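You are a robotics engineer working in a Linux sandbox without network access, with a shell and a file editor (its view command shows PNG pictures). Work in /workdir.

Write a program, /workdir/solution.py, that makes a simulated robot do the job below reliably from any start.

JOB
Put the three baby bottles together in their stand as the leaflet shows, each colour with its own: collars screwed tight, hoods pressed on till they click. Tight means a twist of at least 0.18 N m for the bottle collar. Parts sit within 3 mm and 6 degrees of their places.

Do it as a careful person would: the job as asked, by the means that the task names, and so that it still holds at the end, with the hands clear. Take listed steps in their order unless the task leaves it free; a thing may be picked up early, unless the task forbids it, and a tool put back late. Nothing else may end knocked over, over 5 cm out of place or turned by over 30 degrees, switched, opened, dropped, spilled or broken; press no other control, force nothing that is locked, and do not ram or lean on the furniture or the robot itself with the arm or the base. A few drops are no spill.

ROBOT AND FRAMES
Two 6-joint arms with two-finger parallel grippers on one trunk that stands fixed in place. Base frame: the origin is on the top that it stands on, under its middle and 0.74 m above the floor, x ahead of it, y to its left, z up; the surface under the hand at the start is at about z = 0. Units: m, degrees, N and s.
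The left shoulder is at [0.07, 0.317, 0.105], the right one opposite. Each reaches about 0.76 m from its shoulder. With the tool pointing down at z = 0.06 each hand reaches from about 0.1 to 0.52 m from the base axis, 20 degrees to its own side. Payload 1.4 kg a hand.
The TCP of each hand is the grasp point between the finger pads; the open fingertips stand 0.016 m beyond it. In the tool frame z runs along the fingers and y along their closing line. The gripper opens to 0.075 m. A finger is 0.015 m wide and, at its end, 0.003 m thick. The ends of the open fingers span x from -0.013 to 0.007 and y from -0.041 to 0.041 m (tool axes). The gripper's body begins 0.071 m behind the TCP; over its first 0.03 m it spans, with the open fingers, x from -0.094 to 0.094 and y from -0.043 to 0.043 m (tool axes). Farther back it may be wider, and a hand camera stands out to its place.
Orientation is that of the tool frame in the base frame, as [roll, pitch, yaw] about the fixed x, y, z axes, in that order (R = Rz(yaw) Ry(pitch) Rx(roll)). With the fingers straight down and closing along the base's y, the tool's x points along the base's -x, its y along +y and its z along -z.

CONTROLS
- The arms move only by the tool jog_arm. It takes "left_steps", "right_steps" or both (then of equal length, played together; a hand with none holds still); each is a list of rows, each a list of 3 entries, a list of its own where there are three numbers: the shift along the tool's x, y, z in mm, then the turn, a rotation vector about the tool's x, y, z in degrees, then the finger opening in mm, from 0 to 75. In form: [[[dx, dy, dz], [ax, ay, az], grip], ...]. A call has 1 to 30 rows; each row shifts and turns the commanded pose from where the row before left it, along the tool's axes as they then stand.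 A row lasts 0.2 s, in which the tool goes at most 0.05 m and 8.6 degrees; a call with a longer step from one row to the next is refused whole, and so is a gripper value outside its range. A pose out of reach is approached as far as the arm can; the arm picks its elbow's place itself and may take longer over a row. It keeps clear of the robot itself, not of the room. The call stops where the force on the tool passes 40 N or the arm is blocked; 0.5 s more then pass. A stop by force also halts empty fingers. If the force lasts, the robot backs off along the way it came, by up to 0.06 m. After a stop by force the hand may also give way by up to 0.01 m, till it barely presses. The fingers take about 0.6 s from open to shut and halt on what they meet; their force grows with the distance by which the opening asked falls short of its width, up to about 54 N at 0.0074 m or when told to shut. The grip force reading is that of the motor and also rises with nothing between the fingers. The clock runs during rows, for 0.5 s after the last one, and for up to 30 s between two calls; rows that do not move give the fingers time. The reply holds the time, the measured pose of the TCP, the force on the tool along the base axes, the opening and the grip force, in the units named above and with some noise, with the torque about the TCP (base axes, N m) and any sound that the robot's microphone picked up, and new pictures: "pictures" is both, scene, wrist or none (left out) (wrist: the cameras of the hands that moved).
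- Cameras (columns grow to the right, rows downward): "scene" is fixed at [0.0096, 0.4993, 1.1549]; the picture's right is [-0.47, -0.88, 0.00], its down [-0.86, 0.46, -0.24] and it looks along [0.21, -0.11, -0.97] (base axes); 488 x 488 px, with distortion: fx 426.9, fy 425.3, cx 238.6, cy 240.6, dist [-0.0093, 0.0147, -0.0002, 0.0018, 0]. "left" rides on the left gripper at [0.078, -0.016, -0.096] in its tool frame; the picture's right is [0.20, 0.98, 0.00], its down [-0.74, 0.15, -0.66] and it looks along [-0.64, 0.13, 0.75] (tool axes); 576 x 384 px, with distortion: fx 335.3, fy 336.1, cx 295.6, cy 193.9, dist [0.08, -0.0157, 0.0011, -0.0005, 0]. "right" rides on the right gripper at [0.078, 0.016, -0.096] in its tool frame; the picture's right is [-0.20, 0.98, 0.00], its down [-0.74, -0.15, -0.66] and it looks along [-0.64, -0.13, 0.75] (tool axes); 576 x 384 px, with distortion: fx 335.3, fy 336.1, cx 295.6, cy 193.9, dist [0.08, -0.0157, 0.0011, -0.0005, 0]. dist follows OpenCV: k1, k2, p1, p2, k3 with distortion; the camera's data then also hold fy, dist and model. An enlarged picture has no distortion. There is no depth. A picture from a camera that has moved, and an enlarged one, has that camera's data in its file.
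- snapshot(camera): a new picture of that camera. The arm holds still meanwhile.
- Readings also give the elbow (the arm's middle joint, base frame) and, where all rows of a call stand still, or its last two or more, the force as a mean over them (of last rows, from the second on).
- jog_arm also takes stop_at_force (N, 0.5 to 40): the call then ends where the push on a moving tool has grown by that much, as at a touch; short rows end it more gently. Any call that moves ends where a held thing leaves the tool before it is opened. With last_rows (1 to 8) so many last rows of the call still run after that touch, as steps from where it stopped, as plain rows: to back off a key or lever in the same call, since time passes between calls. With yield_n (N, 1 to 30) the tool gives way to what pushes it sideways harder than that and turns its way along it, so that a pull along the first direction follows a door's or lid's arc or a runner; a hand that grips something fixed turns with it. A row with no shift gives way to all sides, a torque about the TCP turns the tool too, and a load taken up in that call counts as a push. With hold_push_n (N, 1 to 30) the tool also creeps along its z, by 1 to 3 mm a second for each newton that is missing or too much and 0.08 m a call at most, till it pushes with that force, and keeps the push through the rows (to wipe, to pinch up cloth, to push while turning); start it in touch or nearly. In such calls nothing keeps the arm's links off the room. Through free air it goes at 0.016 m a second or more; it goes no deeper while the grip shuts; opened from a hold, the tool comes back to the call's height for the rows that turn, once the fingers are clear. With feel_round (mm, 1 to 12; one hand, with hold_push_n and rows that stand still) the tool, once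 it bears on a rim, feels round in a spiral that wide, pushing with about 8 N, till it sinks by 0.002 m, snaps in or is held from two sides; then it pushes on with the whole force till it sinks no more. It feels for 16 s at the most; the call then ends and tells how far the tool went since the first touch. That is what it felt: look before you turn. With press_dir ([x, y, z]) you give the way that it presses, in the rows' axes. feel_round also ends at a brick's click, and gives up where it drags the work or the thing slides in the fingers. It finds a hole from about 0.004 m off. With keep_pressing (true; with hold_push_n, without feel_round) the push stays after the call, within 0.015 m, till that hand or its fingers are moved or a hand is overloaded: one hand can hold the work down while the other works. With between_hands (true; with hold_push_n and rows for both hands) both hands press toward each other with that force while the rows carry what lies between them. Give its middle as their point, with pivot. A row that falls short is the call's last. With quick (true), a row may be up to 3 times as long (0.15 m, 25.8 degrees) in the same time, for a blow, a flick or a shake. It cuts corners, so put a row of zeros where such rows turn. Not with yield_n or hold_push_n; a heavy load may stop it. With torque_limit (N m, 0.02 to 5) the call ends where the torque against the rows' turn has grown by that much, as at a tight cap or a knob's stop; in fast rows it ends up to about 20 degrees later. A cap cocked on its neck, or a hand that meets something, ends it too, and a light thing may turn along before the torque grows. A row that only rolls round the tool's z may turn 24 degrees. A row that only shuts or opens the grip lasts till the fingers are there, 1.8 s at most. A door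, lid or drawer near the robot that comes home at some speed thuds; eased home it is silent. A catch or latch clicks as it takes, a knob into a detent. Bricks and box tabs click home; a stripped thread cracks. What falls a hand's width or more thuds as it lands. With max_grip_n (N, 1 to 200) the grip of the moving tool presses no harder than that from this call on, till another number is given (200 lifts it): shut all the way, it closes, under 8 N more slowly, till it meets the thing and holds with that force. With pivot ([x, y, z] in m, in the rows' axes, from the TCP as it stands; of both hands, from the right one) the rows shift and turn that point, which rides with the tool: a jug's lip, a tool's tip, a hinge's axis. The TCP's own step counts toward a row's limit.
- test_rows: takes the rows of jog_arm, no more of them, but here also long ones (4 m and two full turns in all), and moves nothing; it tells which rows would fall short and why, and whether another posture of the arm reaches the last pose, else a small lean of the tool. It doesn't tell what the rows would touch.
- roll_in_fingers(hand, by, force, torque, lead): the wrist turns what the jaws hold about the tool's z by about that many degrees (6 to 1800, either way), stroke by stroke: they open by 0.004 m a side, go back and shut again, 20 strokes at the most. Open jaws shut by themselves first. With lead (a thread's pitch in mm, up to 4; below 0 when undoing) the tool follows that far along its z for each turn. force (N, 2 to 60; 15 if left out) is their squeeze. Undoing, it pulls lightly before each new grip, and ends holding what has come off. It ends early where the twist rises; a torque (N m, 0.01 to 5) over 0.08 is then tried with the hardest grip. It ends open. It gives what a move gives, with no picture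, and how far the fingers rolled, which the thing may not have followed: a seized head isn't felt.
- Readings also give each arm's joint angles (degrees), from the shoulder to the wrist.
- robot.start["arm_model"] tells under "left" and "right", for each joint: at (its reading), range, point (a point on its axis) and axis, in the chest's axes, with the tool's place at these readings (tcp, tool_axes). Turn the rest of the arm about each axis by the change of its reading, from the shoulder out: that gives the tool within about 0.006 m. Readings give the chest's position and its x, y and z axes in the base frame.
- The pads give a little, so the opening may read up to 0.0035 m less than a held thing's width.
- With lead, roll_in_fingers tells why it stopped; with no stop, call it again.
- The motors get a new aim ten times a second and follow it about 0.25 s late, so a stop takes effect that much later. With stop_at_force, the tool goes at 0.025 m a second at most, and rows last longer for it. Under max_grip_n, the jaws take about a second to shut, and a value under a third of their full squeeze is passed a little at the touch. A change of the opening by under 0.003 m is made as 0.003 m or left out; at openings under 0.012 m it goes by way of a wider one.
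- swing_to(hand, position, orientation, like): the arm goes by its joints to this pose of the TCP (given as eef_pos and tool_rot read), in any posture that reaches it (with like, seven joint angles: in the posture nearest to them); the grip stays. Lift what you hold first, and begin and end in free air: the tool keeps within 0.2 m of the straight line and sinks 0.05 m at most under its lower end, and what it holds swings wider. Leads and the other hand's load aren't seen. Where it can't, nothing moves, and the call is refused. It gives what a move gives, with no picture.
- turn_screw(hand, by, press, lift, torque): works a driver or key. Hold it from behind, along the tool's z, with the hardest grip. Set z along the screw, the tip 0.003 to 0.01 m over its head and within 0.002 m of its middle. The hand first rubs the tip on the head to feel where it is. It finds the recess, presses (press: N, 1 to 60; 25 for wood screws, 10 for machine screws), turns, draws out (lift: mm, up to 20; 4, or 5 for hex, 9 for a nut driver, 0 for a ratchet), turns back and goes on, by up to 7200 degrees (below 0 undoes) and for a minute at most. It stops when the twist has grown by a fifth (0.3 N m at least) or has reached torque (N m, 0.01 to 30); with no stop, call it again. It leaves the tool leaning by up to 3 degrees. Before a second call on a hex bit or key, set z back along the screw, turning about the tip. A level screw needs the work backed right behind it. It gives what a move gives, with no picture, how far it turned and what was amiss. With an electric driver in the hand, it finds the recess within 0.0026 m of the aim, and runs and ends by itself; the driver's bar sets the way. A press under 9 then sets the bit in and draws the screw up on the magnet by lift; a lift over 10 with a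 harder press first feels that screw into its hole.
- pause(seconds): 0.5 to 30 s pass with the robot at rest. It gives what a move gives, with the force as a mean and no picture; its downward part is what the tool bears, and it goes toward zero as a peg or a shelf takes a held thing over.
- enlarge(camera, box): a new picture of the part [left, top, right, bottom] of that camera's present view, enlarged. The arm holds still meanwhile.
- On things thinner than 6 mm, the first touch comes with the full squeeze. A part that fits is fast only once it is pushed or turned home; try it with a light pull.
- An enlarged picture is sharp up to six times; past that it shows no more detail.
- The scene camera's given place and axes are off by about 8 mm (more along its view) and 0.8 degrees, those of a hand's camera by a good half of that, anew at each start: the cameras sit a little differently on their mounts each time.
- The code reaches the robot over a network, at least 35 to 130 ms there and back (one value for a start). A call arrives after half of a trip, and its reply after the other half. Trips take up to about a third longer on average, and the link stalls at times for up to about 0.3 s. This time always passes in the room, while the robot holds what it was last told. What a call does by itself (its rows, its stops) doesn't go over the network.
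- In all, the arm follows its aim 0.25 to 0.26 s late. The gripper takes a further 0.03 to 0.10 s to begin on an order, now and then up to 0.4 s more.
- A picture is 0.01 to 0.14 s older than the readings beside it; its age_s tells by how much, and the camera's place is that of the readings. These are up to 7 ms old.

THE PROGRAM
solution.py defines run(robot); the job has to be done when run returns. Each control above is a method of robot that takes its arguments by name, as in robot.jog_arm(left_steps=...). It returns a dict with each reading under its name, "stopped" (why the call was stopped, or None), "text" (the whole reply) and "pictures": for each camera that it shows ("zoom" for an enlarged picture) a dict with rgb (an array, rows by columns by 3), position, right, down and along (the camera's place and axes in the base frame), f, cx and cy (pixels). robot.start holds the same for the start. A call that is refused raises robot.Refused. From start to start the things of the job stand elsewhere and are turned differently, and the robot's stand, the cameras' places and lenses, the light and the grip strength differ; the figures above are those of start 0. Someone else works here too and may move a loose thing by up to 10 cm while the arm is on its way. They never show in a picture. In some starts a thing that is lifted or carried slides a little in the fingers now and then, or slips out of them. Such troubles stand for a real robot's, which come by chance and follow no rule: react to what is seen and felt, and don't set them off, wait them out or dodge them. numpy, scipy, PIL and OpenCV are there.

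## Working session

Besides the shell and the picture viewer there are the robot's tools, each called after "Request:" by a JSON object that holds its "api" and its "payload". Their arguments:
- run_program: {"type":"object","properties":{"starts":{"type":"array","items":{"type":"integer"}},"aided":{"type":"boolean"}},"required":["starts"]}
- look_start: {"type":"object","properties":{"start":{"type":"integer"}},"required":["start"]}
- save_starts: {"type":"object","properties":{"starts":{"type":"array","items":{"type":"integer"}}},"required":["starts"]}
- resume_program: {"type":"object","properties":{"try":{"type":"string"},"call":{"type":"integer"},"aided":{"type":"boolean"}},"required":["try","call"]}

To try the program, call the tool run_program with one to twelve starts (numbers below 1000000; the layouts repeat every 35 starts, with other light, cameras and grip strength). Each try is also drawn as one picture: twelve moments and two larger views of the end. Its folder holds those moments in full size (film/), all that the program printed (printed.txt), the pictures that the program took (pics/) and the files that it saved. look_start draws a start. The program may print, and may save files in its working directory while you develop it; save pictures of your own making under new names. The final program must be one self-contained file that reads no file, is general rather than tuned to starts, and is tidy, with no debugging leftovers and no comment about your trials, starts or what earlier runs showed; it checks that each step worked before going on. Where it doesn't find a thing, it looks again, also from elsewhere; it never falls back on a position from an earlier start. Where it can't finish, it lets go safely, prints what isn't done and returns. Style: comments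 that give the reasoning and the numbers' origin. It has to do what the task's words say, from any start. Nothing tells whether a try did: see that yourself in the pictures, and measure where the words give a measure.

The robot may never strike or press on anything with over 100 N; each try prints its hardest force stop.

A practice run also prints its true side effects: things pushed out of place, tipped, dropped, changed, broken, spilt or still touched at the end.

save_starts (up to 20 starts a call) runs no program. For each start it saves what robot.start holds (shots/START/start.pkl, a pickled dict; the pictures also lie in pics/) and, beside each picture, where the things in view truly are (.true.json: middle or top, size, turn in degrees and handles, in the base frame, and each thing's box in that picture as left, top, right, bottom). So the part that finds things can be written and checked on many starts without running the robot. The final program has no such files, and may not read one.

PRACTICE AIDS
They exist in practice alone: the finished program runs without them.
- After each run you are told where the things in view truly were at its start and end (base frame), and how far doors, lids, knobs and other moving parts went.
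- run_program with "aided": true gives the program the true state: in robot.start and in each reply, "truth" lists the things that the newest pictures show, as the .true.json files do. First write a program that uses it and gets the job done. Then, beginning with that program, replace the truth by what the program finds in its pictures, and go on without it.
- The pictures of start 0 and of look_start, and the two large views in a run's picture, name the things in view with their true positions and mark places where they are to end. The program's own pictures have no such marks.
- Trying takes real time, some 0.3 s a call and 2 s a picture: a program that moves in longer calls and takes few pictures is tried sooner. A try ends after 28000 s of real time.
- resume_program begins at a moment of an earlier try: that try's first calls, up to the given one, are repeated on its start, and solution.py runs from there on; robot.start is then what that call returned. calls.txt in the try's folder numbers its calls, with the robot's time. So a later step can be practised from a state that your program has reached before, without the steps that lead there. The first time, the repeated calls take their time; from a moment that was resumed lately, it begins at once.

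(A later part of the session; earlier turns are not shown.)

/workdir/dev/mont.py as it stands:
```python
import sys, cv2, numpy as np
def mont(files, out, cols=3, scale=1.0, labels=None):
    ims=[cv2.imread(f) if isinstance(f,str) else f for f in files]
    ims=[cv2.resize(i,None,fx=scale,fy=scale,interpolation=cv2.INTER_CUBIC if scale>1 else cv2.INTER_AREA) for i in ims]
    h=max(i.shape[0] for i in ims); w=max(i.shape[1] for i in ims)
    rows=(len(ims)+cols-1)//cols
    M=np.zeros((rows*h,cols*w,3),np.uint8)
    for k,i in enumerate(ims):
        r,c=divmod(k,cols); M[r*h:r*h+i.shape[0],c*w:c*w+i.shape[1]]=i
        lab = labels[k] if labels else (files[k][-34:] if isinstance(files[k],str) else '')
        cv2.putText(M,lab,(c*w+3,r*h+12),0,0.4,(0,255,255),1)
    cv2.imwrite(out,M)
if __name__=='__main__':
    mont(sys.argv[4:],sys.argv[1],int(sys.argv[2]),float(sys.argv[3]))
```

```bash
cd /workdir; cat src/40_plan.py src/45_arm.py src/17_hand.py
```

```text
# ------------------------------------------------------------------------------ keeping clear
# The hand is a heap of balls in tool axes, the things in the room are cylinders.

LINK = .045                                         # half the thickness of the arm's links
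PARKED = {"left": rad([75, -25, 105, 80, 0, 0]), "right": rad([-75, -25, 105, 80, 0, 0])}     # folded, facing out


def link_balls(foot, q):
    """Both sides of the shoulder, points along the upper arm and the forearm, the wrist, and the motor
    that stands 9 cm out from it."""
    points, axes, _ = chain(foot, q)
    along = np.array([.25, .5, .75, 1])[:, None]
    balls = [points[..., 1:2, :] + [[-.02], [.02]] * axes[..., 1:2, :]]
    balls += [points[..., i, None, :] * (1 - along) + points[..., i + 1, None, :] * along for i in (1, 2)]
    return np.concatenate(balls + [points[..., 4:5, :] - [[0], [.06]] * axes[..., 4:5, :]], -2)


def guarded(gap):
    """What a gap to the robot itself is worth: its own guard now and then stops a move up to 3 cm short."""
    return gap - .012 * ramp(gap, .006, .03)


class Room:
    """What an arm has to keep clear of: things, pegs (x, y), rods of the robot (end, end, radius), the
    leaflet (x of its foot, least and most y), the wall on the right (its y) and all below the floor."""

    def __init__(self, things, pegs, rods, leaflet, wall, floor):
        rows = [(*t.at((low + high) / 2000), *t.axis, r / 1000, (high - low) / 2000)
                for t in things for r, low, high in BULK[t.kind]]
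        rows += [(*peg, PEG_TOP / 2, *UP, PEG_RADIUS + .002, PEG_TOP / 2) for peg in pegs]
        rows += [(*(a + b) / 2, *unit(b - a), r, norm(b - a) / 2) for a, b, r in rods]
        self.of_robot = np.arange(len(rows)) >= len(rows) - len(rods)
        self.solids, self.leaflet, self.wall, self.floor = np.array(rows), leaflet, wall, floor

    def gap(self, points, radii, most=.035):
        """The least free space (up to `most`) round each set of balls in a stack; not the floor's."""
        x_foot, y_low, y_high = self.leaflet
        x, y, z = np.moveaxis(points, -1, 0)
        # The leaflet leans back by 30 degrees and is 0.27 m high; the back wall is 0.17 m behind its foot.
        gaps = np.maximum(np.maximum((x_foot - x) * .87 + z * .5, z - .28), np.maximum(y_low - y, y - y_high))
        gaps = np.minimum(gaps, np.minimum(x_foot + .15 - x, y - self.wall))
        gaps = np.minimum(gaps - radii, most).reshape(-1)
        flat, radii = points.reshape(-1, 3), np.broadcast_to(radii, x.shape).reshape(-1)
        reach = np.hypot(self.solids[:, 6], self.solids[:, 7]) + most + .012
        near = ((self.solids[:, :3] > flat.min(0) - LINK - reach[:, None])
                & (self.solids[:, :3] < flat.max(0) + LINK + reach[:, None])).all(1)
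        solids, reach = self.solids[near], reach[near]
        apart = (flat * flat).sum(1)[:, None] - 2 * flat @ solids[:, :3].T + (solids[:, :3] ** 2).sum(1)
        i, j = np.nonzero(apart < (reach + radii[:, None]) ** 2)
        v, solid = flat[i] - solids[j, :3], solids[j]
        h = (v * solid[:, 3:6]).sum(1)
        out, over = np.sqrt(np.maximum(apart[i, j] - h * h, 0)) - solid[:, 6], abs(h) - solid[:, 7]
        d = np.minimum(np.maximum(out, over), 0) + np.hypot(np.maximum(out, 0), np.maximum(over, 0)) - radii[i]
        np.minimum.at(gaps, i, np.where(self.of_robot[near][j], guarded(d), d))
        return gaps.reshape(x.shape).min(-1)

    def gap_at(self, foot, q, balls):
        """Free space round arm and hand in each of these postures, also to the floor and the arm itself."""
        if len(q) > 200:
            return np.r_[self.gap_at(foot, q[:200], balls), self.gap_at(foot, q[200:], balls)]
        p, R = forward(foot, q)
        hand, links = p[:, None] + balls[:, :3] @ R.swapaxes(1, 2), link_balls(foot, q)
        own = np.min([norm(hand - links[:, k, None], axis=-1) for k in range(5)], 0) - .05 - balls[:, 3]
        links = links[:, 4:]
        # The fingertips have to come down to the table; `ease` sees to it that they stay above.
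        low = hand[..., 2] + .02 * (norm(balls[:, :3], axis=1) < .06)
        height = np.minimum((low - balls[:, 3]).min(1), links[..., 2].min(1) - LINK) - self.floor
        around = self.gap(np.concatenate([hand, links], 1), np.r_[balls[:, 3], [LINK] * links.shape[1]])
        return np.min([guarded(own).min(1), height, around], 0)


def steps_between(q0, q1, shift, angle):
    """Postures on the joints' straight way, no farther apart than a shift and a turn of the tool."""
    fine = np.linspace(0, 1, 25)
    p, R = forward(0, q0 + fine[:, None] * (q1 - q0))
    cost = np.maximum(norm(np.diff(p, axis=0), axis=1) / shift,
                      norm(turn_of(R[:-1].swapaxes(1, 2) @ R[1:]), axis=1) / angle)
    cost = np.r_[0, np.cumsum(np.maximum(cost, abs(q1 - q0).max() / 24 / (1.5 * angle)) + 1e-9)]
    t = np.interp(np.linspace(0, cost[-1], int(cost[-1]) + 2), cost, fine)
    return q0 + t[1:, None] * (q1 - q0)


def route(arm, q1, room, margin=.025):
    """Corners of a way with `margin` of free space; near its ends, with what the ends have."""
    q0, foot, balls = arm.posture(), arm.foot(), arm.balls()
    ends = room.gap_at(foot, np.array([q0, q1]), balls)
    tips = forward(foot, np.array([q0, q1]))[0]

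    def clear(a, b):
        q = steps_between(a, b, .015, .1)
        away = norm(forward(foot, q)[0][:, None] - tips, axis=-1)
        needed = np.minimum((ends - .002 + .2 * away).min(1), margin)
        return all((room.gap_at(foot, q[i::3], balls) >= needed[i::3]).all() for i in range(min(3, len(q))))

    if clear(q0, q1):
        return [q1]
    # Corners are drawn round the straight way, with the arm more or less folded and raised.
    along, folded, stray = CHANCE.uniform(size=(3, 1000, 1))
    corners = q0 + np.clip(1.4 * along - .2, 0, 1) * (q1 - q0)
    corners += folded ** 2 * (PARKED[arm.side] - corners) * [0, 1, 1, .5, 0, 0]
    corners += stray * CHANCE.normal([0, -.2, -.15, -.1, 0, 0], [.25, .35, .35, .4, .25, .25], corners.shape)
    corners = corners[arm.leeway(corners) > .05]
    corners = corners[room.gap_at(foot, corners, balls) > margin]
    detours = norm(corners - q0, axis=1) + norm(corners - q1, axis=1)
    trees = [[q0]], [[q1]]                          # the free ways found so far from either end
    for q in corners[np.argsort(detours + CHANCE.exponential(.3, len(corners)))][:200]:
        ways = []
        for tree in trees:
            near = sorted(tree[1:], key=lambda way: norm(way[-1] - q) + .3 * len(way))[:2]
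            ways.append(next((way + [q] for way in tree[:1] + near if clear(way[-1], q)), []))
            tree += [ways[-1]] * bool(ways[-1])
        if all(ways):
            return ways[0][1:] + ways[1][-2::-1]
    if margin > .02:
        return route(arm, q1, room, .012)
    raise Trouble(f"no free way for the {arm.side} arm")


# ------------------------------------------------------------------------------ driving an arm

# Measured on the joints: their stiffness (N m/rad), how far friction makes each trail its aim
# (a little under the mean, so as never to overdo it), and the most that it is off in free air.
STIFFNESS = np.array([350, 350, 350, 20, 12, 10])
FRICTION = rad([.03, .13, .1, .42, .36, .44])
SLOP = rad([.7, .8, 1, 1.4, 1, 1.1])


class Arm:
    """One arm. Poses and postures are the true ones, that is the readings put right by `faults`."""

    def __init__(self, robot, side):
        self.robot, self.side = robot, side
        self.faults = np.zeros(len(FAULT_SPREAD))
        self.faults[PLAY] = USUAL_PLAY
        self.slack = np.zeros(6)                    # which flank of its play each joint rests on
        self.drag = np.zeros(6)                     # which way its motor pulls against friction
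        self.grip, self.heard, self.halt, self.wood = OPEN, "", None, None
        self.load, self.gripped = None, None        # the held part, and its pose when it was gripped
        self.goal, self.shunned = None, []          # the posture that it works at, and those that led to trouble
        self.barred = []                            # postures beyond which the robot's guard would not let it go
        self.read(robot.start)
        self.aim = self.motors.copy()               # the posture that the motors were last given
        p, R = forward(BASE[side], self.motors)
        place, axes = camera_pose(robot.start["pictures"][side])
        self.mount = R.T @ (place - p), R.T @ axes

    def read(self, reply):
        self.reply = reply
        self.heard += str(reply.get("heard") or "")
        j = self.reading("joint angles")
        self.motors = rad([j[0], j[1], j[3], j[4], j[5] - 90, j[6]])
        if self.side == "left":
            self.motors *= [-1, 1, 1, 1, -1, -1]
        # The pose is given more finely than the joint angles are.
        fine = inverse(BASE[self.side], self.reading("eef_pos"),
                       Rotation.from_euler("xyz", rad(self.reading("tool_rot"))).as_matrix())
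        if abs(fine - self.motors).max() < .003:
            self.motors = fine
        self.opening = float(self.reading("opening"))

    def reading(self, name):
        return np.array(self.reply[f"{self.side}_{name}"])

    def posture(self):
        return self.motors + joint_error(self.motors, self.slack, self.faults)

    def foot(self, faults=None):
        return BASE[self.side] + (self.faults if faults is None else faults)[..., FOOT]

    def pose(self):
        return forward(self.foot(), self.posture())

    def camera(self, faults=None):
        """The camera's true place and axes on the tool."""
        faults = self.faults if faults is None else faults
        return self.mount[0] + faults[..., MOUNT_SHIFT], turn(faults[..., MOUNT_TURN]) @ self.mount[1]

    def snapshot(self):
        return View(self, self.robot.snapshot(camera=self.side)["pictures"][self.side])

    def motors_for(self, q):
        return q - joint_error(q - self.faults[OFFSET], 0, self.faults)

    def leeway(self, q):
        """How far (rad) each posture of a stack is from the ends of the joints; -1 if there is none."""
        m = q - self.faults[OFFSET]
        room = np.minimum(m - LOWEST[self.side], HIGHEST[self.side] - m)
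        room[..., 2] = np.minimum(room[..., 2], m[..., 2] - FOREARM_BEND - rad(12))     # arm stretched
        return np.nan_to_num(room.min(-1), nan=-1)

    def balls(self):
        return hand_balls(self.side, max(self.opening, self.grip), self.load)

    def play(self, aims, rest=2, **options):
        """Send the motors through these postures; True if nothing stopped them."""
        way, before = [self.aim], self.motors
        for aim in aims:
            if np.isnan(aim).any():
                raise Trouble(f"the {self.side} arm does not reach")
            way += list(steps_between(way[-1], aim, .048, rad(8.3)))
        way = np.array(way + rest * way[-1:])
        p, R = forward(0, way)
        back = R[:-1].swapaxes(1, 2)
        rows = [[shift.tolist(), angle.tolist(), 1000 * self.grip] for shift, angle in
                zip(1000 * apply(back, np.diff(p, axis=0)), deg(turn_of(back @ R[1:])))]
        for first in range(0, len(rows), 30):
            try:
                self.read(self.robot.jog_arm(**{f"{self.side}_steps": rows[first:first + 30]}, **options))
            except self.robot.Refused as refusal:
                self.aim = way[first]
                raise Trouble(f"the robot refused a move: {refusal}")
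            self.halt = self.reply["stopped"] or "out of reach" * ("out of reach" in self.reply["text"])
            if self.halt:
                break
        if "row's line" in self.halt:               # after a touch the aim stays on the way, else it is the posture
            way = np.linspace(way[:-1], way[1:], 16, axis=1).reshape(-1, 6)
            way = way[:1 + norm(forward(0, way)[0] - forward(0, self.motors)[0], axis=1).argmin()]
        elif self.halt:
            way = self.motors[None]
        for step in np.diff(way, axis=0):
            self.drag = np.clip(self.drag + step / FRICTION, -1, 1)
        self.aim, self.drag = way[-1], self.drag * (len(way) > 1)
        # A joint rests on the flank that its last sizeable move pushed it to.
        way = np.array([before, *way[1:]])
        for j in range(6):
            far = np.nonzero(abs(way[:, j] - self.motors[j]) > SLOP[j])[0]
            moved = self.motors[j] - way[far[-1] if len(far) else 0, j]
            self.slack[j] = np.clip(self.slack[j] - moved / rad(.12), -1, 1)
        return not self.halt

    def expect(self, through):
        if not through:
            raise Trouble(f"the {self.side} arm was {self.halt}")

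    def follow(self, corners):
        """Go through true postures in free air, each joint straight from one to the next."""
        aims = [self.aim]
        for q in corners:
            aims += list(steps_between(aims[-1], self.motors_for(q), .046, rad(8)))
        # Half steps at both ends keep the start and the stop soft.
        if len(aims) > 3:
            aims = [aims[0], .6 * aims[0] + .4 * aims[1], *aims[1:-1], .3 * aims[-2] + .7 * aims[-1], aims[-1]]
        self.expect(self.play(aims[1:]))
        self.rebase()

    def rebase(self):
        """Rows are steps from an aim that no reading tells, and a stop blurs it. In free air it leads
        the motors by about their friction, so the idea of it is drawn that way."""
        self.aim = self.aim - .6 * (self.aim - self.motors - FRICTION * self.drag)

    def slide(self, p, R, step=.015, **options):
        """Move straight to a pose, `step` in each row; True if nothing stopped it."""
        now, (p0, R0) = self.posture(), self.pose()
        w = turn_of(R @ R0.T)
        t = np.linspace(0, 1, int(max(norm(p - p0) / step, norm(w) / min(6 * step, .12))) + 2)[1:, None]
        q = inverse(self.foot(), p0 + t * (p - p0), turn(t * w) @ R0)
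        if self.leeway(q).min() < -.02:
            raise Trouble(f"the {self.side} arm does not reach")
        # The motors' lag behind their aim is carried along, or the tool would swerve by as much,
        # and a joint that turns back first has to cross its friction and its play.
        lag, sense = self.aim - self.motors_for(now), np.sign(np.diff(q, axis=0, prepend=now[None]))
        crossing = FRICTION * (sense - self.drag) + self.faults[PLAY] * (sense + self.slack)
        lag = lag + t * (np.clip(lag, -SLOP, SLOP) - lag) + crossing * ramp(abs(q - now), rad(.03), rad(.15))
        return self.play(self.motors_for(q) + lag, **options)

    def settle(self, p, R, within=.0009, tries=4):
        """Slide to a pose again and again, till the readings say that the tool is there. Every move
        lands some 0.4 mm off at random, so the height, which matters least, is judged mildly."""
        for _ in range(tries):
            now, R_now = self.pose()
            if norm((now - p) * [1, 1, .4]) < within and norm(turn_of(R_now.T @ R)) < 20 * within:
                break
            self.expect(self.slide(p, R, .012, rest=1))

    def yielding(self, q, point, force):
        """How far the joints give in these postures while a point on the tool pushes down. Aiming
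        beyond by just that makes the push upright; a deeper aim alone would push along the hand."""
        p, R = forward(self.foot(), q)
        return -force * jacobian(self.foot(), q, p + R @ point)[..., 2] / STIFFNESS

    def set_grip(self, opening, force=200):
        """The jaws may begin late and overshoot on rubber, so this waits till they stand still."""
        self.grip = opening
        self.play([], max_grip_n=force)
        for _ in range(3):
            before = self.opening
            if opening > .02 and abs(before - opening) < .002:
                break
            self.play([], rest=1)
            if abs(before - self.opening) < .0005:
                break


# ------------------------------------------------------------------------------ the hand's shape

# Sections through a finger in mm, from its outline in the hand's pictures: z, least and most x,
# and how far its inner and outer face lie beyond half the opening.
FINGER = np.array([(16, -5.1, 6, 0, 2.7), (9.4, -11.7, 6, 0, 3.9), (-10.9, -30.2, 6.1, .9, 7.5),
                   (-48.6, -66.2, 6, 3.6, 23.3), (-57, -90, 7, 3, 27)])


def finger_pieces():
    """A finger as two convex wedges."""
    corners = np.array([[(x1, y0, z), (x1, y1, z), (x0, y0, z), (x0, min(y0 + 3, y1), z)]
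                        for z, x0, x1, y0, y1 in FINGER]) / 1000
    return [ConvexHull(piece.reshape(-1, 3)) for piece in (corners[:3], corners[2:])]


def finger_balls():
    balls = []
    for z in (14.5, 10.5, 5, -2, -10, -20, -33, -48, -59):
        x0, x1, y0, y1 = (np.interp(-z, -FINGER[:, 0], FINGER[:, i]) for i in (1, 2, 3, 4))
        r = (y1 - y0) / 2
        count = int((x1 - x0 - 2 * r) / max(5, 1.5 * r)) + 2
        balls += [(x, y0 + r, z, r) for x in np.linspace(x0 + r, x1 - r, count)]
    return np.array(balls) / 1000


FINGER_PIECES, FINGER_BALLS = finger_pieces(), finger_balls()
OPEN = .075


def behind_fingers(eye, points, opening):
    """Which of the points the fingers hide from the eye; all in tool axes."""
    hidden = np.zeros(len(points), bool)
    for flip in ([1, 1, 1], [1, -1, 1]):
        for piece in FINGER_PIECES:
            normals, offsets = piece.equations[:, :3], piece.equations[:, 3] - .0008
            outside = normals @ (eye * flip - [0, opening / 2, 0]) + offsets
            rate = ((points - eye) * flip) @ normals.T
            cross = -outside / np.where(rate == 0, 1e-12, rate)
            enter, leave = np.where(rate < 0, cross, 0).max(1), np.where(rate >= 0, cross, 1).min(1)
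            hidden |= enter < np.minimum(leave, 1)
    return hidden


def part_balls(part):
    return np.array([(*part.at(h / 1000), 1.1 * r / 1000) for r, low, high in BULK[part.kind]
                     for h in np.linspace(low + r / 2, high - r / 2, int((high - low) / max(r, 12)) + 1)])


def hand_balls(side, opening, load=None):
    """Fingers, body, camera stalk and whatever is held (a Thing in tool axes): rows x, y, z, r."""
    y = .016 if side == "right" else -.016
    finger = FINGER_BALLS + [0, opening / 2, 0, 0]
    balls = [finger, finger * [1, -1, 1, 1],
             [(x, s * .028, -.075, .018) for x in (-.078, -.044, -.01) for s in (-1, 0, 1)],
             [(-.044, 0, z, .045) for z in (-.11, -.14, -.17)],
             [(.082, y, -.1, .019), (.055, y / 2, -.11, .016), (.025, 0, -.115, .018)]]
    return np.concatenate(balls + ([part_balls(load)] if load else []))
```

```bash
cd /workdir; cat dev/mk.py; ls dev dev/exp; cat dev/exp/bybase.py; cat dev/lk.py; cat dev/plan.py; cat dev/tr.sh; df -h /workdir | tail -1
```

```text
import glob,sys,re
s=''.join(open(f).read() for f in sorted(glob.glob('/workdir/src/*.py')))
open('/workdir/dev/S.py','w').write(s)
if sys.argv[1:2]==['dev']:
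    for x in sys.argv[2:]: s+='\n'+open(f'/workdir/dev/exp/{x}.py').read()
    open('/workdir/solution.py','w').write("import os\nos.environ['OMP_NUM_THREADS']=os.environ['OPENBLAS_NUM_THREADS']='1'\nSOURCE=r'''"+s+"'''\n"+'''import sys,types; sys.path.insert(0,'/workdir/dev')
import wrap
def run(robot):
    open('S.py','w').write(SOURCE); S=types.ModuleType('S'); exec(compile(SOURCE,'S.py','exec'),S.__dict__); wrap.run(S,robot)
''')
if sys.argv[1:]==['final']: open('/workdir/solution.py','w').write(s)
dev:
S.py
__pycache__
aims.py
audit.py
base.py
cache.py
cl.py
ed.py
ends.py
err.py
exp
fing.py
hello.py
kin0.py
lk.py
mk.py
mont.py
moved.py
msgs.py
ov.py
plan.py
plan2.py
plan3.py
pp.sh
prof.py
reach.py
replay.py
sees.py
seq.py
stiff.py
stops.py
sv.py
t.py
t2.py
tb.py
tb.sh
tb_make.py
tb_show.py
teat_make.py
teat_show.py
teat_test.py
tr.sh
truths.py
tx.py
vis0.py
wrap.py
xp.py

dev/exp:
bybase.py
drop.py
escape.py
guard.py
noise.py
plate.py
poke.py
squash.py
teats.pkl

_put=Job.put; _rng=np.random.default_rng(); _todo=list(_rng.choice(['vent','teat','teat','collar','hood'],2,replace=False)); _seen=Counter()
def put_(self,arm,stack,R):
    part=arm.load; _seen[part.kind]+=1
    if part.kind in _todo and _seen[part.kind]>=2:
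        _todo.remove(part.kind)
        for _ in range(200):
            s=_rng.choice([-1,1]); x=_rng.uniform(.05,.17); y=_rng.uniform(.14,.26)
            if x<.125 and y>.175: continue
            place=np.array([x,s*y,.05]); axis=about(2,_rng.uniform(0,6.3))@about(1,_rng.uniform(0,1.5))@UP
            score,RR=ease(arm,self.room(arm),part,place[None],axis[None],.03)
            if score.max()>.6: break
        else: return _put(self,arm,stack,R)
        self.hover(arm,*tool_for(part,place,axis,RR[0,score.argmax()]),0,.001); arm.goal=None
        g=arm.grip; arm.set_grip(min(arm.opening+.02,OPEN)); arm.play([],rest=3); arm.set_grip(g,12)
        print('DROP',part,place)
        raise Trouble(f'dropped {part.kind} on purpose')
    return _put(self,arm,stack,R)
Job.put=put_
"show looks of a run: lk.py RUN n1 n2 ... [-r refit] [-z zoom] [-c x0,y0,x1,y1]"
import sys,glob; sys.path.insert(0,'/workdir/dev')
from sv import *
def looks(run):
    out={}; f=open(run+'/looks.pkl','rb')
    while True:
        try: d=pickle.load(f); out[d['n']]=d
        except EOFError: return out
def find(run): return run if '/' in run else sorted(glob.glob(f'/workdir/runs/*{run}'))[-1]
class FA:
    foot=Arm.foot; camera=Arm.camera
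def view_of(L,d):
    a=FA(); a.__dict__.update({k:d[k] for k in 'side faults mount wood motors slack opening'.split()})
    return View(a,getpic(L[d['n']][3],d['side'])).developed()
def items(v,d,refit):
    out=[]
    for r in d['rec']:
        o=[Thing(*x) for x in r['others']]
        s=fit(v,Thing(*r['guess']),r['cov'],o,r['guess'][0]=='teat') if refit else r['fit'] and Sighting(Thing(*r['fit']),None,r['score'],r['share'])
        if s and s.share>.2: out.append((s,(0,0,255) if s.score<.5 else (255,0,0),o))
    return out
if __name__=='__main__':
    a=sys.argv[1:]; opt=lambda k,d: (a.pop(a.index(k)+1),a.remove(k))[0] if k in a else d
    z=int(opt('-z',1)); c=opt('-c',None); cols=int(opt('-n',2)); refit='-r' in a and not a.remove('-r'); raw='-p' in a and not a.remove('-p')
    run=find(a[0]); L=load(run); K=looks(run); ims=[]
    for n in map(int,a[1:]):
        n=max(k for k in K if k<=n); d=K[n]; v=view_of(L,d)
        for it in [items(v,d,refit)]+[[]]*raw:
            im=draw(v,it,z)
            if c: x0,y0,x1,y1=[z*int(x) for x in c.split(',')]; im=im[y0:y1,x0:x1].copy()
            else: im=im[:345*z]
            cv2.putText(im,str(n),(4,16),0,.6,(255,255,255),2); ims.append(im)
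    cols=min(cols,len(ims)); ims+=[0*ims[0]]*(-len(ims)%cols)
    cv2.imwrite('/workdir/v/a.png',np.vstack([np.hstack(ims[i:i+cols]) for i in range(0,len(ims),cols)]))
"offline planning on the true layouts"
import sys; sys.path.insert(0,'/workdir/dev')
from sv import *
from truths import truth
def job_of(s):
    st=pickle.load(open(f'/workdir/shots/{s}/start.pkl','rb')); lo=S.lookouts; S.lookouts=lambda a:None; j=Job(Fake(st)); S.lookouts=lo; T=truth(s); n=Counter(); boards=[]
    for t in T:
        k=t['name'].split()[-1]; c=np.array(t['centre'])
        if k=='stand':
            for i,col in zip((-1,0,1),COLOURS):
                r=Thing('ring',col,np.r_[(c+.09*i*about(2,rad(t['yaw']))[:,0])[:2],BOARD],UP); r.seated=True; j.world.add(r,.001,.01); j.stacks[col]=[r]
            mid=c[1]
        elif k in HALF:
            ax=about(2,rad(t['yaw']-90))@about(1,rad(t['tilt']))@UP; x=Thing(k,COLOURS[n[k]%3],c-HALF[k]*ax,ax); n[k]+=1; j.world.add(x,.001,.01); x.credit=2
        elif k=='board': boards.append(c)
    j.wall,j.leaflet,j.floor=min(mid-.75,-.6),(.456 if s==13 else .566,mid-LEAFLET,mid+LEAFLET),BOARD
    j.pegs=[np.array([.33+i*.105,mid+.33]) for i in(-1,0,1)]
    c=j.table.cells; wood=~((abs(c[...,0]-.325)<.16)&(abs(abs(c[...,1]-mid)-.32)<.12))&(norm(c-[j.stacks['pink'][0].place[:2]],axis=-1)>.1)&(abs(c[...,1]-mid)<.52)&(c[...,0]>.1)
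    j.table.counts[0]=5; j.table.sums[0]=5*wood; j.pegs=[]
    return j
LEAFLET=getattr(S,'LEAFLET',.225)
if __name__=='__main__':
  for s in map(int,sys.argv[1:]) if sys.argv[1:] else range(35):
    j=job_of(s); out=[]
    for t in j.world.things:
        if t.kind in('bottle','vent') and t.axis[2]<.5:
            best=(0,)
            for arm in j.arms:
                room=j.room(arm,[t])
                for lean in range(-135,140,5):
                    sc=max(ease(arm,room,grip_on(t,lean,h),t.place[None],t.axis[None],LIFT)[0].max() for h in HANDLING[t.kind].heights)
                    best=max(best,(sc,lean))
            if best[0]<.6: out.append(f'{t.kind}{t.middle()[:2]} az{deg(np.arctan2(t.axis[1],t.axis[0])):.0f} leaf{t.middle()[1]-j.leaflet[2]+LEAFLET:.2f} {np.array(best)}')
    if out: print(s,*out)
def job_at(run,n=None):
    "the job's world as the run knew it after call n"
    from lk import looks,find
    run=find(run); T=pickle.load(open(run+'/table.pkl','rb')); f=open(run+'/log.pkl','rb'); st=pickle.load(f)[3]; st['pictures']={c:getpic(st,c) for c in st['pictures']}
    lo=S.lookouts; S.lookouts=lambda a:None; j=Job(Fake(st)); S.lookouts=lo; K=looks(run); n=n or max(K)
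    for k in sorted(K):
        if k<=n: d=K[k]; j.arms[d['side']=='right'].faults=d['faults']
    for x,h,seated,cr in d['things']:
        t=Thing(*x); t.seated,t.credit,t.holder=seated,cr,h and j.arms[h=='right']; j.world.add(t,.001,.01)
    for t in j.world.things:
        if t.kind=='ring' and t.seated: j.stacks[t.colour]=[t]+sorted([o for o in j.world.things if o.seated and o.kind!='ring' and norm((o.place-t.place)[:2])<.02],key=lambda o:PARTS.index(o.kind))
    j.leaflet,j.pegs,j.floor=T['leaflet'],T['pegs'],BOARD; j.wall=min(np.mean([s[0].place[1] for s in j.stacks.values()])-.75,-.6)
    j.table.counts[:]=5; j.table.sums[:]=5.5*np.array(T['means']); return j
def why(j,t,arm):
    room=j.room(arm,[t])
    for h in HANDLING[t.kind].heights:
      rows=[]
      for lean in range(-145,146,5):
        g=grip_on(t,lean,h); R=frame(t.axis)@about(2,AZIMUTHS)@swing(g.axis,UP); p=t.place-R@g.place
        q=[inverse(arm.foot(),p+l*upward(R),R) for l in(0,LIFT)]; lw=deg(np.minimum(*map(arm.leeway,q))); op=width_of(g)+SPARE
        for i in np.nonzero((lw>0)&(abs(R[:,2,1])<.6))[0]:
            gap=[1000*room.gap_at(arm.foot(),qq[i:i+1],hand_balls(arm.side,op,l))[0] for qq,l in zip(q,(None,g))]; dig=1000*(p[i,2]-lowest_finger(R[i],op)-t.lowest()[2])
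            rows.append((min(lw[i]/10,min(gap)/15,(dig+6)/6,(.6-abs(R[i,2,1]))/.15),lean,lw[i],*gap,dig,R[i,2,1],*deg(q[0][i])))
      for r in sorted(rows)[-3:]: print(arm.side,h,'score lean leeway gaps dig level q',np.array(r).round(1))
#!/bin/bash
# tr.sh RUN [from to [width]] : without a range, only the non-look lines
f=$(ls -d /workdir/runs/*$1 | tail -1)/trace.txt
if [ -z "$2" ]; then grep -v "  look\| placed$" $f | cut -c1-150 | sed 's/ [0-9]*s\] /] /'; else awk -v a=$2 -v b=$3 '{n=substr($1,2)+0} n>=a && n<=b' $f | sed 's/ [0-9]*s\] */] /; s/look //' | cut -c1-${4:-150}; fi
/dev/vda        252G   18G   64G  22% /
```

```bash
cd /workdir; ls runs | tail -30 | tr '\n' ' '; echo; grep -h "slipped" runs/*/printed.txt | sed 's/.*trouble: //; s/the [a-z]* //' | sort | uniq -c; ls runs | wc -l; cat dev/wrap.py; cat dev/exp/drop.py
```

```text
040_start48 cache17.pkl st_a.pkl st_b.pkl st_c.pkl st_d.pkl st_e.pkl st_f.pkl st_g.pkl st_h.pkl st_i.pkl st_j.pkl st_k.pkl st_l.pkl st_m.pkl st_n.pkl st_o0.pkl st_o1.pkl st_o2.pkl st_o3.pkl st_p0.pkl st_p1.pkl st_p2.pkl st_p3.pkl st_q.pkl st_r.pkl st_s.pkl st_t.pkl st_u.pkl tb.pkl 
178
"dev wrapper: logs calls, sightings and truth comparisons"
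import os,sys,time,traceback,pickle,builtins
import numpy as np
from base import Log
HALF=dict(bottle=.055,vent=.0415,teat=.0185,collar=.0135,hood=.0235,ring=.0115)
def plain(t): return (t.kind,t.colour,t.place.copy(),t.axis.copy(),t.dent.copy())
def instrument(S,r,out,looks):
    np.set_printoptions(precision=2,suppress=True,linewidth=220)
    import cv2; cv2.setNumThreads(1)
    G={}
    def w(*a): out.write(f'[{r.n} {r.last["time_s"]:.0f}s] '+' '.join(map(str,a))+'\n'); out.flush()
    def pr(*a):
        w(*a)
        if str(a[0]).startswith(('trouble','given','not done')):
            G['troubles']=G.get('troubles',0)+1
            if G['troubles']<3 and str(a[0]).startswith('trouble'): builtins.print(r.n,str(a[0])[9:90])
    S.print=pr
    def truth(t):
        p=t.carried(*t.holder.pose()) if t.holder else t; c=p.at(HALF[t.kind])
        o=[x for x in r.last.get('truth',[]) if x['name'].split()[-1]==t.kind]
        if not o: return ''
        x=min(o,key=lambda x:S.norm(x['centre']-c)); e=(c-x['centre'])*1000
        return f' e({e[0]:.1f},{e[1]:.1f},{e[2]:.1f}) t{S.deg(np.arccos(p.axis[2])):.0f}/{x.get("tilt",0)}' if S.norm(e)<60 else ''
    fit=S.fit; track=S.World.track; study=S.World.study
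    def fit_(view,guess,cov,others=(),*a):
        s=fit(view,guess,cov,others,*a); G.setdefault('fits',[]).append((guess,s,others)); G.setdefault('covs',[]).append(cov); return s
    def track_(self,view,thing):
        G['fits']=[]; G['covs']=[]; s=track(self,view,thing); G['seen'].append((thing,s,*G['fits'][0])); g,f,o=G['fits'][0]
        G['rec'].append(dict(guess=plain(g),cov=G['covs'][0],fit=f and plain(f.thing),score=f and f.score,share=f and f.share,others=[plain(x) for x in o],res=s,held=bool(thing.holder),seated=thing.seated)); return s
    def study_(self,view,*a):
        G['seen']=[]; G['rec']=[]; before=list(self.things); shown=study(self,view,*a); f=sys._getframe(1); names=[]
        while f and len(names)<4 and f.f_code.co_name not in('assemble','run'): names.append(f.f_code.co_name); f=f.f_back
        w('  look',view.arm.side[0],view.n if view.n!=r.n else '','<'.join([x for x in names[1:] if x not in('g','add_part')][:2]),' '.join(f'{t.colour[0]}{t.kind[0]}{"*"*bool(t.holder)}{s.score*100:.0f}/{s.share*10:.0f}{"" if sc else "!" if sc==0 else "?"}'+(truth(t) if (t.holder or t is G.get("part") or t is G.get("top")) and t in self.things else '') for t,sc,g,s,o in G['seen'] if s and s.share>.25),
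          *[f'+{t}{t.middle()}' for t in self.things if t not in before],*[f'-{t}' for t in before if t not in self.things])
        a=view.arm; pickle.dump(dict(n=view.n,side=a.side,faults=a.faults,mount=a.mount,wood=a.wood,motors=view.motors,slack=view.slack,opening=view.opening,rec=G['rec'],where=names[1:],things=[(plain(t),t.holder and t.holder.side,t.seated,t.credit) for t in self.things]),looks); looks.flush()
        return shown
    vi=S.View.__init__
    def vi_(self,*a): vi(self,*a); self.n=r.n
    S.View.__init__=vi_
    play=S.Arm.play
    def play_(self,aims,*a,**k):
        aims=list(aims); rec=dict(side=self.side,n=r.n+1,aim0=self.aim.copy(),m0=self.motors.copy(),aims=np.array(aims),k=k,by=sys._getframe(1).f_code.co_name,rest=k.get('rest',2))
        x=play(self,aims,*a,**k); rec.update(aim1=self.aim.copy(),m1=self.motors.copy(),ok=x,F=self.reading('ft_force')); pickle.dump(rec,plays); plays.flush()
        if 'torque_limit' in k: w('  turn F',rec['F'],'T',self.reading('ft_torque'),'STOP'*('torque' in self.halt) or self.halt[:60],self.heard[-40:])
        if rec['by']=='push_down' and k.get('rest')==3: w('  press F',rec['F'],self.halt[:60],self.heard[-40:])
        return x
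    S.Arm.play=play_; plays=open(os.path.dirname(os.path.abspath(looks.name))+'/plays.pkl','wb')
    route=S.route
    def route_(arm,q1,room,*a):
        t=time.process_time(); ok=False
        try: x=route(arm,q1,room,*a); ok=x; return x
        finally:
            t=time.process_time()-t
            if not ok or len(ok)>1: pickle.dump(dict(n=r.n,side=arm.side,q0=arm.posture(),q1=q1,foot=arm.foot(),balls=arm.balls(),faults=arm.faults,room=room.__dict__,way=ok,t=t),open('routes.pkl','ab'))
    S.route=route_
    S.fit=fit_; S.World.track=track_; S.World.study=study_
    def trace(name,fn):
        f=getattr(S.Job,name)
        def g(self,*a,**k):
            t=time.process_time(); G['job']=self; fn(self,a,None); x=f(self,*a,**k); fn(self,a,(x,time.process_time()-t)); return x
        setattr(S.Job,name,g)
    def cg(s,a,x):
        G['part']=a[0]; G['top']=a[1][-1]
        if x and x[0]: (arm,grip,R),t=x; w('grip',a[0],a[0].middle(),'axis',a[0].axis,arm.side,'lean',round(S.lean_of(grip)),'h',round(1000*S.height_of(grip)),'q',S.deg(S.inverse(arm.foot(),*S.tool_for(grip,a[0].place,a[0].axis,R))).round(),f'{t:.1f}s')
    trace('choose_grip',cg)
    trace('choose_push',lambda s,a,x: x and w('nudge',a[0],a[0].middle(),'axis',a[0].axis,x[0][0].side,'from',x[0][2],'to',x[0][3],'z',x[0][1][:,2],f'{x[1]:.1f}s'))
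    trace('push_down',lambda s,a,x: x or a[0].seated or w('tap',a[0]))
    trace('back_out',lambda s,a,x: w('back_out',a[0].pose()[0]))
    trace('put',lambda s,a,x: x or w('put',a[0].load,'lean',round(S.lean_of(a[0].load)),'open',a[0].opening,'q',S.deg(S.inverse(a[0].foot(),*S.tool_for(a[0].load,S.seat_of(a[1],a[0].load.kind),S.UP,a[2]))).round()))
    trace('set_down',lambda s,a,x: x or w('set_down',a[0].load))
    def lg(s,a,x):
        if not x: p,R=a[0].pose(); l=a[0].load; w('let_go off',(p+R@l.place-a[1])*1000,'F',a[0].reading('ft_force'),(a[0].reply['stopped'] or '')[:50])
    trace('let_go',lg)
    def st(s,a,x):
        G['part']=a[0]
        if x: base=S.base_of(a[1],a[0].kind); w('sits',x[0],(a[0].middle()-base.at(S.HANDLING[a[0].kind].seat+S.MIDDLE[a[0].kind]))*1000,'tilt',round(S.deg(np.arccos(a[0].axis[2])),1))
    trace('sits',st)
    def cs(s,a,x):
        G['part']=a[0][-1]
        if x: w('stroke',x[0][0].side,round(S.lean_of(x[0][1])),S.deg(x[0][2]))
    trace('choose_stroke',cs)
    trace('survey',lambda s,a,x: x and w('survey',f'{x[1]:.0f}s cpu','leaflet',np.array(s.leaflet),'pegs',np.array(s.pegs).ravel(),'missing',s.world.missing(),len(s.world.things)))
    trace('survey',lambda s,a,x: x and pickle.dump(dict(means=[np.float16(s.table.mean(i)) for i in range(3)],leaflet=s.leaflet,pegs=s.pegs,things=[plain(t) for t in s.world.things]),open('table.pkl','wb')))
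    return G
def run(S,robot):
    r=Log(robot); t0=time.time(); out=open('trace.txt','w'); G=instrument(S,r,out,open('looks.pkl','wb'))
    try: S.run(r)
    except Exception: traceback.print_exc(file=out); traceback.print_exc(limit=-3,file=sys.stdout)
    import resource; j=G.get('job'); print('END',j and [j.stage(s) for s in j.stacks.values()],'MB',resource.getrusage(0).ru_maxrss//1024,'troubles',G.get('troubles',0),'calls',r.n,'robot',round(r.last['time_s']),'wall',round(time.time()-t0),'cpu',round(time.process_time()))

_run=run
class Dropper:
    def __init__(s,robot): s.r=robot; s.start=robot.start; s.Refused=robot.Refused; s.on=False; s.rng=np.random.default_rng(); s.count=0
    def snapshot(s,**k): return s.r.snapshot(**k)
    def jog_arm(s,**k):
        key=[x for x in k if x.endswith('_steps')][0]; rows=k[key]
        if not(s.on and len(rows)>5 and s.count<4 and s.rng.random()<.2): return s.r.jog_arm(**k)
        s.count+=1; i=s.rng.integers(0,len(rows)-3); w=min(75,1000*s.on.opening+14); print('DROP',s.on.load,'row',i,'of',len(rows))
        s.r.jog_arm(**{key:rows[:i]+[[a,b,w] for a,b,_ in rows[i:i+2]]})
        d=dict(s.r.jog_arm(**{key:[[[0,0,0],[0,0,0],rows[0][2]]]*3})); d['stopped']='dropped on purpose'; return d
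def run(robot):
    D=Dropper(robot); follow=Arm.follow
    def follow_(self,corners):
        D.on=self.load and self
        try: follow(self,corners)
        finally: D.on=False
    Arm.follow=follow_; _run(D)
```

```bash
cd /workdir; ls runs | grep -v pkl | cut -c1-3 | uniq -c | tr '\n' ' '; echo; grep -H "has slipped\|left the\|slipped" runs/0*/printed.txt runs/0*/trace.txt 2>/dev/null | sed 's/runs.//' | cut -c1-170 | head -50; du -sh runs
```

```text
      1 003       1 004       1 005       3 006       1 007       1 008       1 009       1 010       1 011       1 012       1 013       1 014       1 015       4 016      12 017       2 018       4 019       1 020       1 021       4 022       1 023       1 024       1 025       6 026      12 027      12 028      12 029      12 030       1 031       1 032       1 033       6 034      12 035       1 036       2 037      12 038       1 039      12 040 
019_start5/printed.txt:329 trouble: the left arm was stopped in row 7 (left hand): the held thing left the tool; the commanded pose is now the measured one
026_start3/printed.txt:354 the left arm was stopped in row 5 (left hand): the held thing left the tool; the 
027_start13/printed.txt:413 the left arm was stopped in row 3 (left hand): the held thing left the tool; the 
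027_start16/printed.txt:721 the right arm was stopped in row 5 (right hand): the held thing left the tool; th
027_start4/printed.txt:183 the left arm was stopped in row 5 (left hand): the held thing left the tool; the 
027_start4/printed.txt:247 the left arm was stopped in row 14 (left hand): the held thing left the tool; the
028_start18/printed.txt:130 the left arm was stopped in row 6 (left hand): the held thing left the tool; the 
028_start25/printed.txt:756 the right arm was stopped in row 7 (right hand): the held thing left the tool; th
029_start121/printed.txt:224 the left arm was stopped in row 22 (left hand): the held thing left the tool; the
029_start31/printed.txt:354 the left arm was stopped in row 5 (left hand): the held thing left the tool; the 
030_start150/printed.txt:319 the left arm was stopped in row 1 (left hand): the held thing left the tool; the 
030_start152/printed.txt:179 the left arm was stopped in row 7 (left hand): the held thing left the tool; the 
034_start146/printed.txt:291 the left arm was stopped in row 7 (left hand): the held thing left the tool; the 
034_start153/printed.txt:477 the left arm was stopped in row 4 (left hand): the held thing left the tool; the 
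034_start29/printed.txt:290 the left arm was stopped in row 7 (left hand): the held thing left the tool; the 
035_start2001/printed.txt:trouble: the left arm was stopped in row 3 (left hand): the held thing left the tool; the commanded pose is now the measured one
035_start2002/printed.txt:trouble: the left arm was stopped in row 9 (left hand): the held thing left the tool; the commanded pose is now the measured one
035_start2002/printed.txt:trouble: the left arm was stopped in row 1 (left hand): the held thing left the tool; the commanded pose is now the measured one
035_start2005/printed.txt:trouble: the left arm was stopped in row 5 (left hand): the held thing left the tool; the commanded pose is now the measured one
035_start2008/printed.txt:trouble: the left arm was stopped in row 10 (left hand): the held thing left the tool; the commanded pose is now the measured one
035_start2009/printed.txt:trouble: the right arm was stopped in row 7 (right hand): the held thing left the tool; the commanded pose is now the measured one
038_start2015/printed.txt:trouble: the left arm was stopped in row 5 (left hand): the held thing left the tool; the commanded pose is now the measured one
038_start2021/printed.txt:trouble: the right arm was stopped in row 3 (right hand): the held thing left the tool; the commanded pose is now the measured one
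040_start1/printed.txt:183 the right arm was stopped in row 6 (right hand): the held thing left the tool; th
040_start28/printed.txt:140 the left arm was stopped in row 17 (left hand): the held thing left the tool; the
040_start34/printed.txt:363 the right arm was stopped in row 5 (right hand): the held thing left the tool; th
040_start4/printed.txt:115 the left arm was stopped in row 5 (left hand): the held thing left the tool; the 
040_start4/printed.txt:194 the left arm was stopped in row 27 (left hand): the held thing left the tool; the
040_start48/printed.txt:251 the left arm was stopped in row 7 (left hand): the held thing left the tool; the 
026_start13/trace.txt:[429 824s] trouble: the left arm was stopped in row 5 (left hand): the held thing left the tool; the commanded pose is now the measured one
026_start13/trace.txt:[536 1022s] trouble: the left arm was stopped in row 1 (left hand): the held thing left the tool; the commanded pose is now the measured one
026_start13/trace.txt:[739 1395s] trouble: the left arm was stopped in row 7 (left hand): the held thing left the tool; the commanded pose is now the measured one
026_start13/trace.txt:[759 1432s] trouble: the left arm was stopped in row 5 (left hand): the held thing left the tool; the commanded pose is now the measured one
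026_start3/trace.txt:[354 589s] trouble: the left arm was stopped in row 5 (left hand): the held thing left the tool; the commanded pose is now the measured one
027_start13/trace.txt:[413 768s] trouble: the left arm was stopped in row 3 (left hand): the held thing left the tool; the commanded pose is now the measured one
027_start13/trace.txt:[426 789s] trouble: the left arm was stopped in row 5 (left hand): the held thing left the tool; the commanded pose is now the measured one
027_start13/trace.txt:[440 813s] trouble: the left arm was stopped in row 4 (left hand): the held thing left the tool; the commanded pose is now the measured one
027_start13/trace.txt:[478 874s] trouble: the left arm was stopped in row 5 (left hand): the held thing left the tool; the commanded pose is now the measured one
027_start16/trace.txt:[721 1214s] trouble: the right arm was stopped in row 5 (right hand): the held thing left the tool; the commanded pose is now the measured one
027_start16/trace.txt:[737 1242s] trouble: the right arm was stopped in row 7 (right hand): the held thing left the tool; the commanded pose is now the measured one
027_start4/trace.txt:[183 377s] trouble: the left arm was stopped in row 5 (left hand): the held thing left the tool; the commanded pose is now the measured one
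027_start4/trace.txt:[247 487s] trouble: the left arm was stopped in row 14 (left hand): the held thing left the tool; the commanded pose is now the measured one
027_start6/trace.txt:[371 619s] trouble: the left arm was stopped in row 5 (left hand): the held thing left the tool; the commanded pose is now the measured one
028_start18/trace.txt:[130 284s] trouble: the left arm was stopped in row 6 (left hand): the held thing left the tool; the commanded pose is now the measured one
028_start25/trace.txt:[756 1315s] trouble: the right arm was stopped in row 7 (right hand): the held thing left the tool; the commanded pose is now the measured one
029_start121/trace.txt:[224 434s] trouble: the left arm was stopped in row 22 (left hand): the held thing left the tool; the commanded pose is now the measured one
029_start28/trace.txt:[484 872s] trouble: the left arm was stopped in row 7 (left hand): the held thing left the tool; the commanded pose is now the measured one
029_start28/trace.txt:[579 1047s] trouble: the left arm was stopped in row 14 (left hand): the held thing left the tool; the commanded pose is now the measured one
029_start31/trace.txt:[354 640s] trouble: the left arm was stopped in row 5 (left hand): the held thing left the tool; the commanded pose is now the measured one
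030_start143/trace.txt:[796 1346s] trouble: the left arm was stopped in row 6 (left hand): the held thing left the tool; the commanded pose is now the measured one
16G	runs
```

```bash
cd /workdir; dev/tr.sh 040_start4 | head -40; ls runs/040_start4 runs/040_start3; cat dev/sv.py | head -60
```

```text
[103] survey 31s cpu leaflet [0.57 0.05 0.49] pegs [0.27 0.57 0.37 0.57 0.48 0.57] missing set() 18
[105] grip green bottle [0.35 0.8  0.03] axis [-0.12  0.99  0.01] left lean 120 h 68 q [ 59.  52.  55.  43. -11. -37.] 2.0s
[115] trouble: the left arm was stopped in row 5 (left hand): the held thing left the tool; the commanded pose is now the measured one
[119] grip pink bottle [0.63 0.56 0.02] axis [ 0.99  0.13 -0.02] left lean 135 h 45 q [31. 54. 58. 29. 23. 11.] 1.3s
[129] set_down pink bottle
[134] let_go off [0. 0. 0.] F [-0.9  0.2  2.9] 
[139] grip yellow bottle [0.26 0.8  0.03] axis [0.13 0.99 0.01] left lean 115 h 68 q [ 68.  48.  59.  48.  -6. -14.] 1.9s
[150] set_down yellow bottle
[155] let_go off [0. 0. 0.] F [-3.5  0.7  0.1] 
[161] grip green bottle [0.36 0.81 0.02] axis [-0.2   0.98  0.01] left lean 120 h 68 q [ 61.  48.  65.  31.  -6. -44.] 2.2s
[171] set_down green bottle
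[178] let_go off [0. 0. 0.] F [-0.3  0.7  2.5] stopped in row 3 (left hand): the force on the too
[183] grip pink bottle [0.36 0.36 0.03] axis [ 0.    1.   -0.01] left lean 55 h 68 q [ 34.  32. 101.  69.  29. -50.] 0.4s
[193] put pink bottle lean 55 open 0.0508 q [  6. -19. 139.  68.  54. 100.]
[194] trouble: the left arm was stopped in row 27 (left hand): the held thing left the tool; the commanded pose is now the measured one
[196] back_out [0.23 0.21 0.13]
[199] back_out [0.25 0.22 0.18]
[201] grip yellow bottle [0.42 0.15 0.03] axis [-0.39 -0.92 -0.  ] left lean 55 h 68 q [-42.  40.  86.  67. -33.  67.] 0.4s
[210] put yellow bottle lean 54 open 0.0509 q [ 12.  -1. 126.  33.  51.  62.]
[217] let_go off [ 0.19  0.58 -1.09] F [0.3 1.8 3.8] 
[220] sits True [ 0.76 -0.18 -0.61] tilt 1.1
[222] grip green bottle [0.24 0.39 0.03] axis [-0.38  0.93  0.01] left lean 50 h 68 q [ 61.  16. 128.  64.  30. -43.] 0.5s
[232] put green bottle lean 50 open 0.0514 q [  7. -14. 134.  46.  49.  72.]
[239] let_go off [ 0.83 -1.69 -0.9 ] F [0.  1.3 7.3] 
[242] sits True [ 1.39 -0.47  0.59] tilt 1.9
[245] sits False [ 0.27 -0.15 -0.11] tilt 0.0
[305] trouble: no pink bottle found
[366] trouble: no pink bottle found
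[427] trouble: no pink bottle found
[488] trouble: no pink bottle found
[549] trouble: no pink bottle found
[611] trouble: no pink bottle found
[672] trouble: no pink bottle found
[733] trouble: no pink bottle found
[795] trouble: no pink bottle found
[856] trouble: no pink bottle found
[917] trouble: no pink bottle found
[978] trouble: no pink bottle found
[1039] trouble: no pink bottle found
[1101] trouble: no pink bottle found
runs/040_start3:
S.py
calls.txt
film
film.png
log.pkl
looks.pkl
pics
plays.pkl
printed.txt
routes.pkl
solution.py
table.pkl
trace.txt

runs/040_start4:
S.py
calls.txt
film
film.png
log.pkl
looks.pkl
pics
plays.pkl
printed.txt
routes.pkl
solution.py
table.pkl
trace.txt
"offline survey harness"
import sys,os,glob,time,pickle; sys.path.insert(0,'/workdir/dev')
os.environ['OMP_NUM_THREADS']=os.environ['OPENBLAS_NUM_THREADS']='1'
import S
from S import *
from base import load,getpic
from mont import mont
cv2.setNumThreads(1)
np.set_printoptions(precision=3,suppress=True,linewidth=200)
HALF=dict(bottle=.055,vent=.0415,teat=.0185,collar=.0135,hood=.0235,ring=.0115)
class Fake:
    def __init__(s,start): s.start=start
    def jog_arm(s,**k): return s.next
    def snapshot(s,camera): return {'pictures':{camera:s.pic}}
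def views_of(run):
    L=load(run); rob=Fake(L[0][3]); arms={k:Arm(rob,k) for k in SIDES}; V={k:[] for k in SIDES}; P={k:[] for k in SIDES}; T={}
    for n,name,k,d in L:
        for t in d.get('truth',[]): T[(t['name'],tuple(t['centre']))]=t
        if name=='jog_arm':
            s='left' if 'left_steps' in k else 'right'; a=arms[s]; b=a.motors; a.read(d); a.slack=np.clip(a.slack-(a.motors-b)/rad(.2)*(abs(a.motors-b)>rad(1)),-1,1)
        if name=='snapshot' and k['camera']!='scene':
            a=arms[k['camera']]; rob.pic=getpic(d); p=a.snapshot(); V[a.side].append(View(a,p)); V[a.side][-1].n=n; P[a.side].append(p)
    for k in SIDES: arms[k].wood=wood_tint(V[k])
    return arms,V,truths(T.values())
def truths(T):
    out=[]
    for t in T:
        k=t['name'].split()[-1]; c=np.array(t['centre'])
        if k=='stand': out+=[('ring',c+.09*j*about(2,rad(t['yaw']))[:,0]+[0,0,.0035],0) for j in(-1,0,1)]
        elif k in HALF: out.append((k,c-[0,0,.0005*(k in('hood','collar','teat'))],t['tilt']))
    return out
def match(T,t):
    c=t.at(HALF[t.kind]); o=[x for x in T if x[0]==t.kind]
    x=min(o,key=lambda x:norm(x[1]-c)); return c-x[1],deg(np.arccos(t.axis[2]))-x[2]
def draw(view,items,z=2):
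    im=cv2.resize(view.rgb[...,::-1],None,fx=z,fy=z,interpolation=cv2.INTER_CUBIC)
    for s,col,*oth in items:
        e=edges_of(view,s.thing,oth[0] if oth else [])
        for u,k in zip(e.pixels,e.sorts): cv2.circle(im,tuple(np.round((u+.5)*z-.5).astype(int).tolist()),1 if z>1 and k==0 else 0,col,-1)
        u=view.pixel(s.thing.middle())*z; cv2.putText(im,f'{s.thing.kind[0]}{s.score:.2f}/{s.share:.1f}',(int(u[0])-30,int(u[1])-25*z),0,.5,col,1)
    return im
ALL=[(c,k) for c in KINDS for k in KINDS[c]]
```

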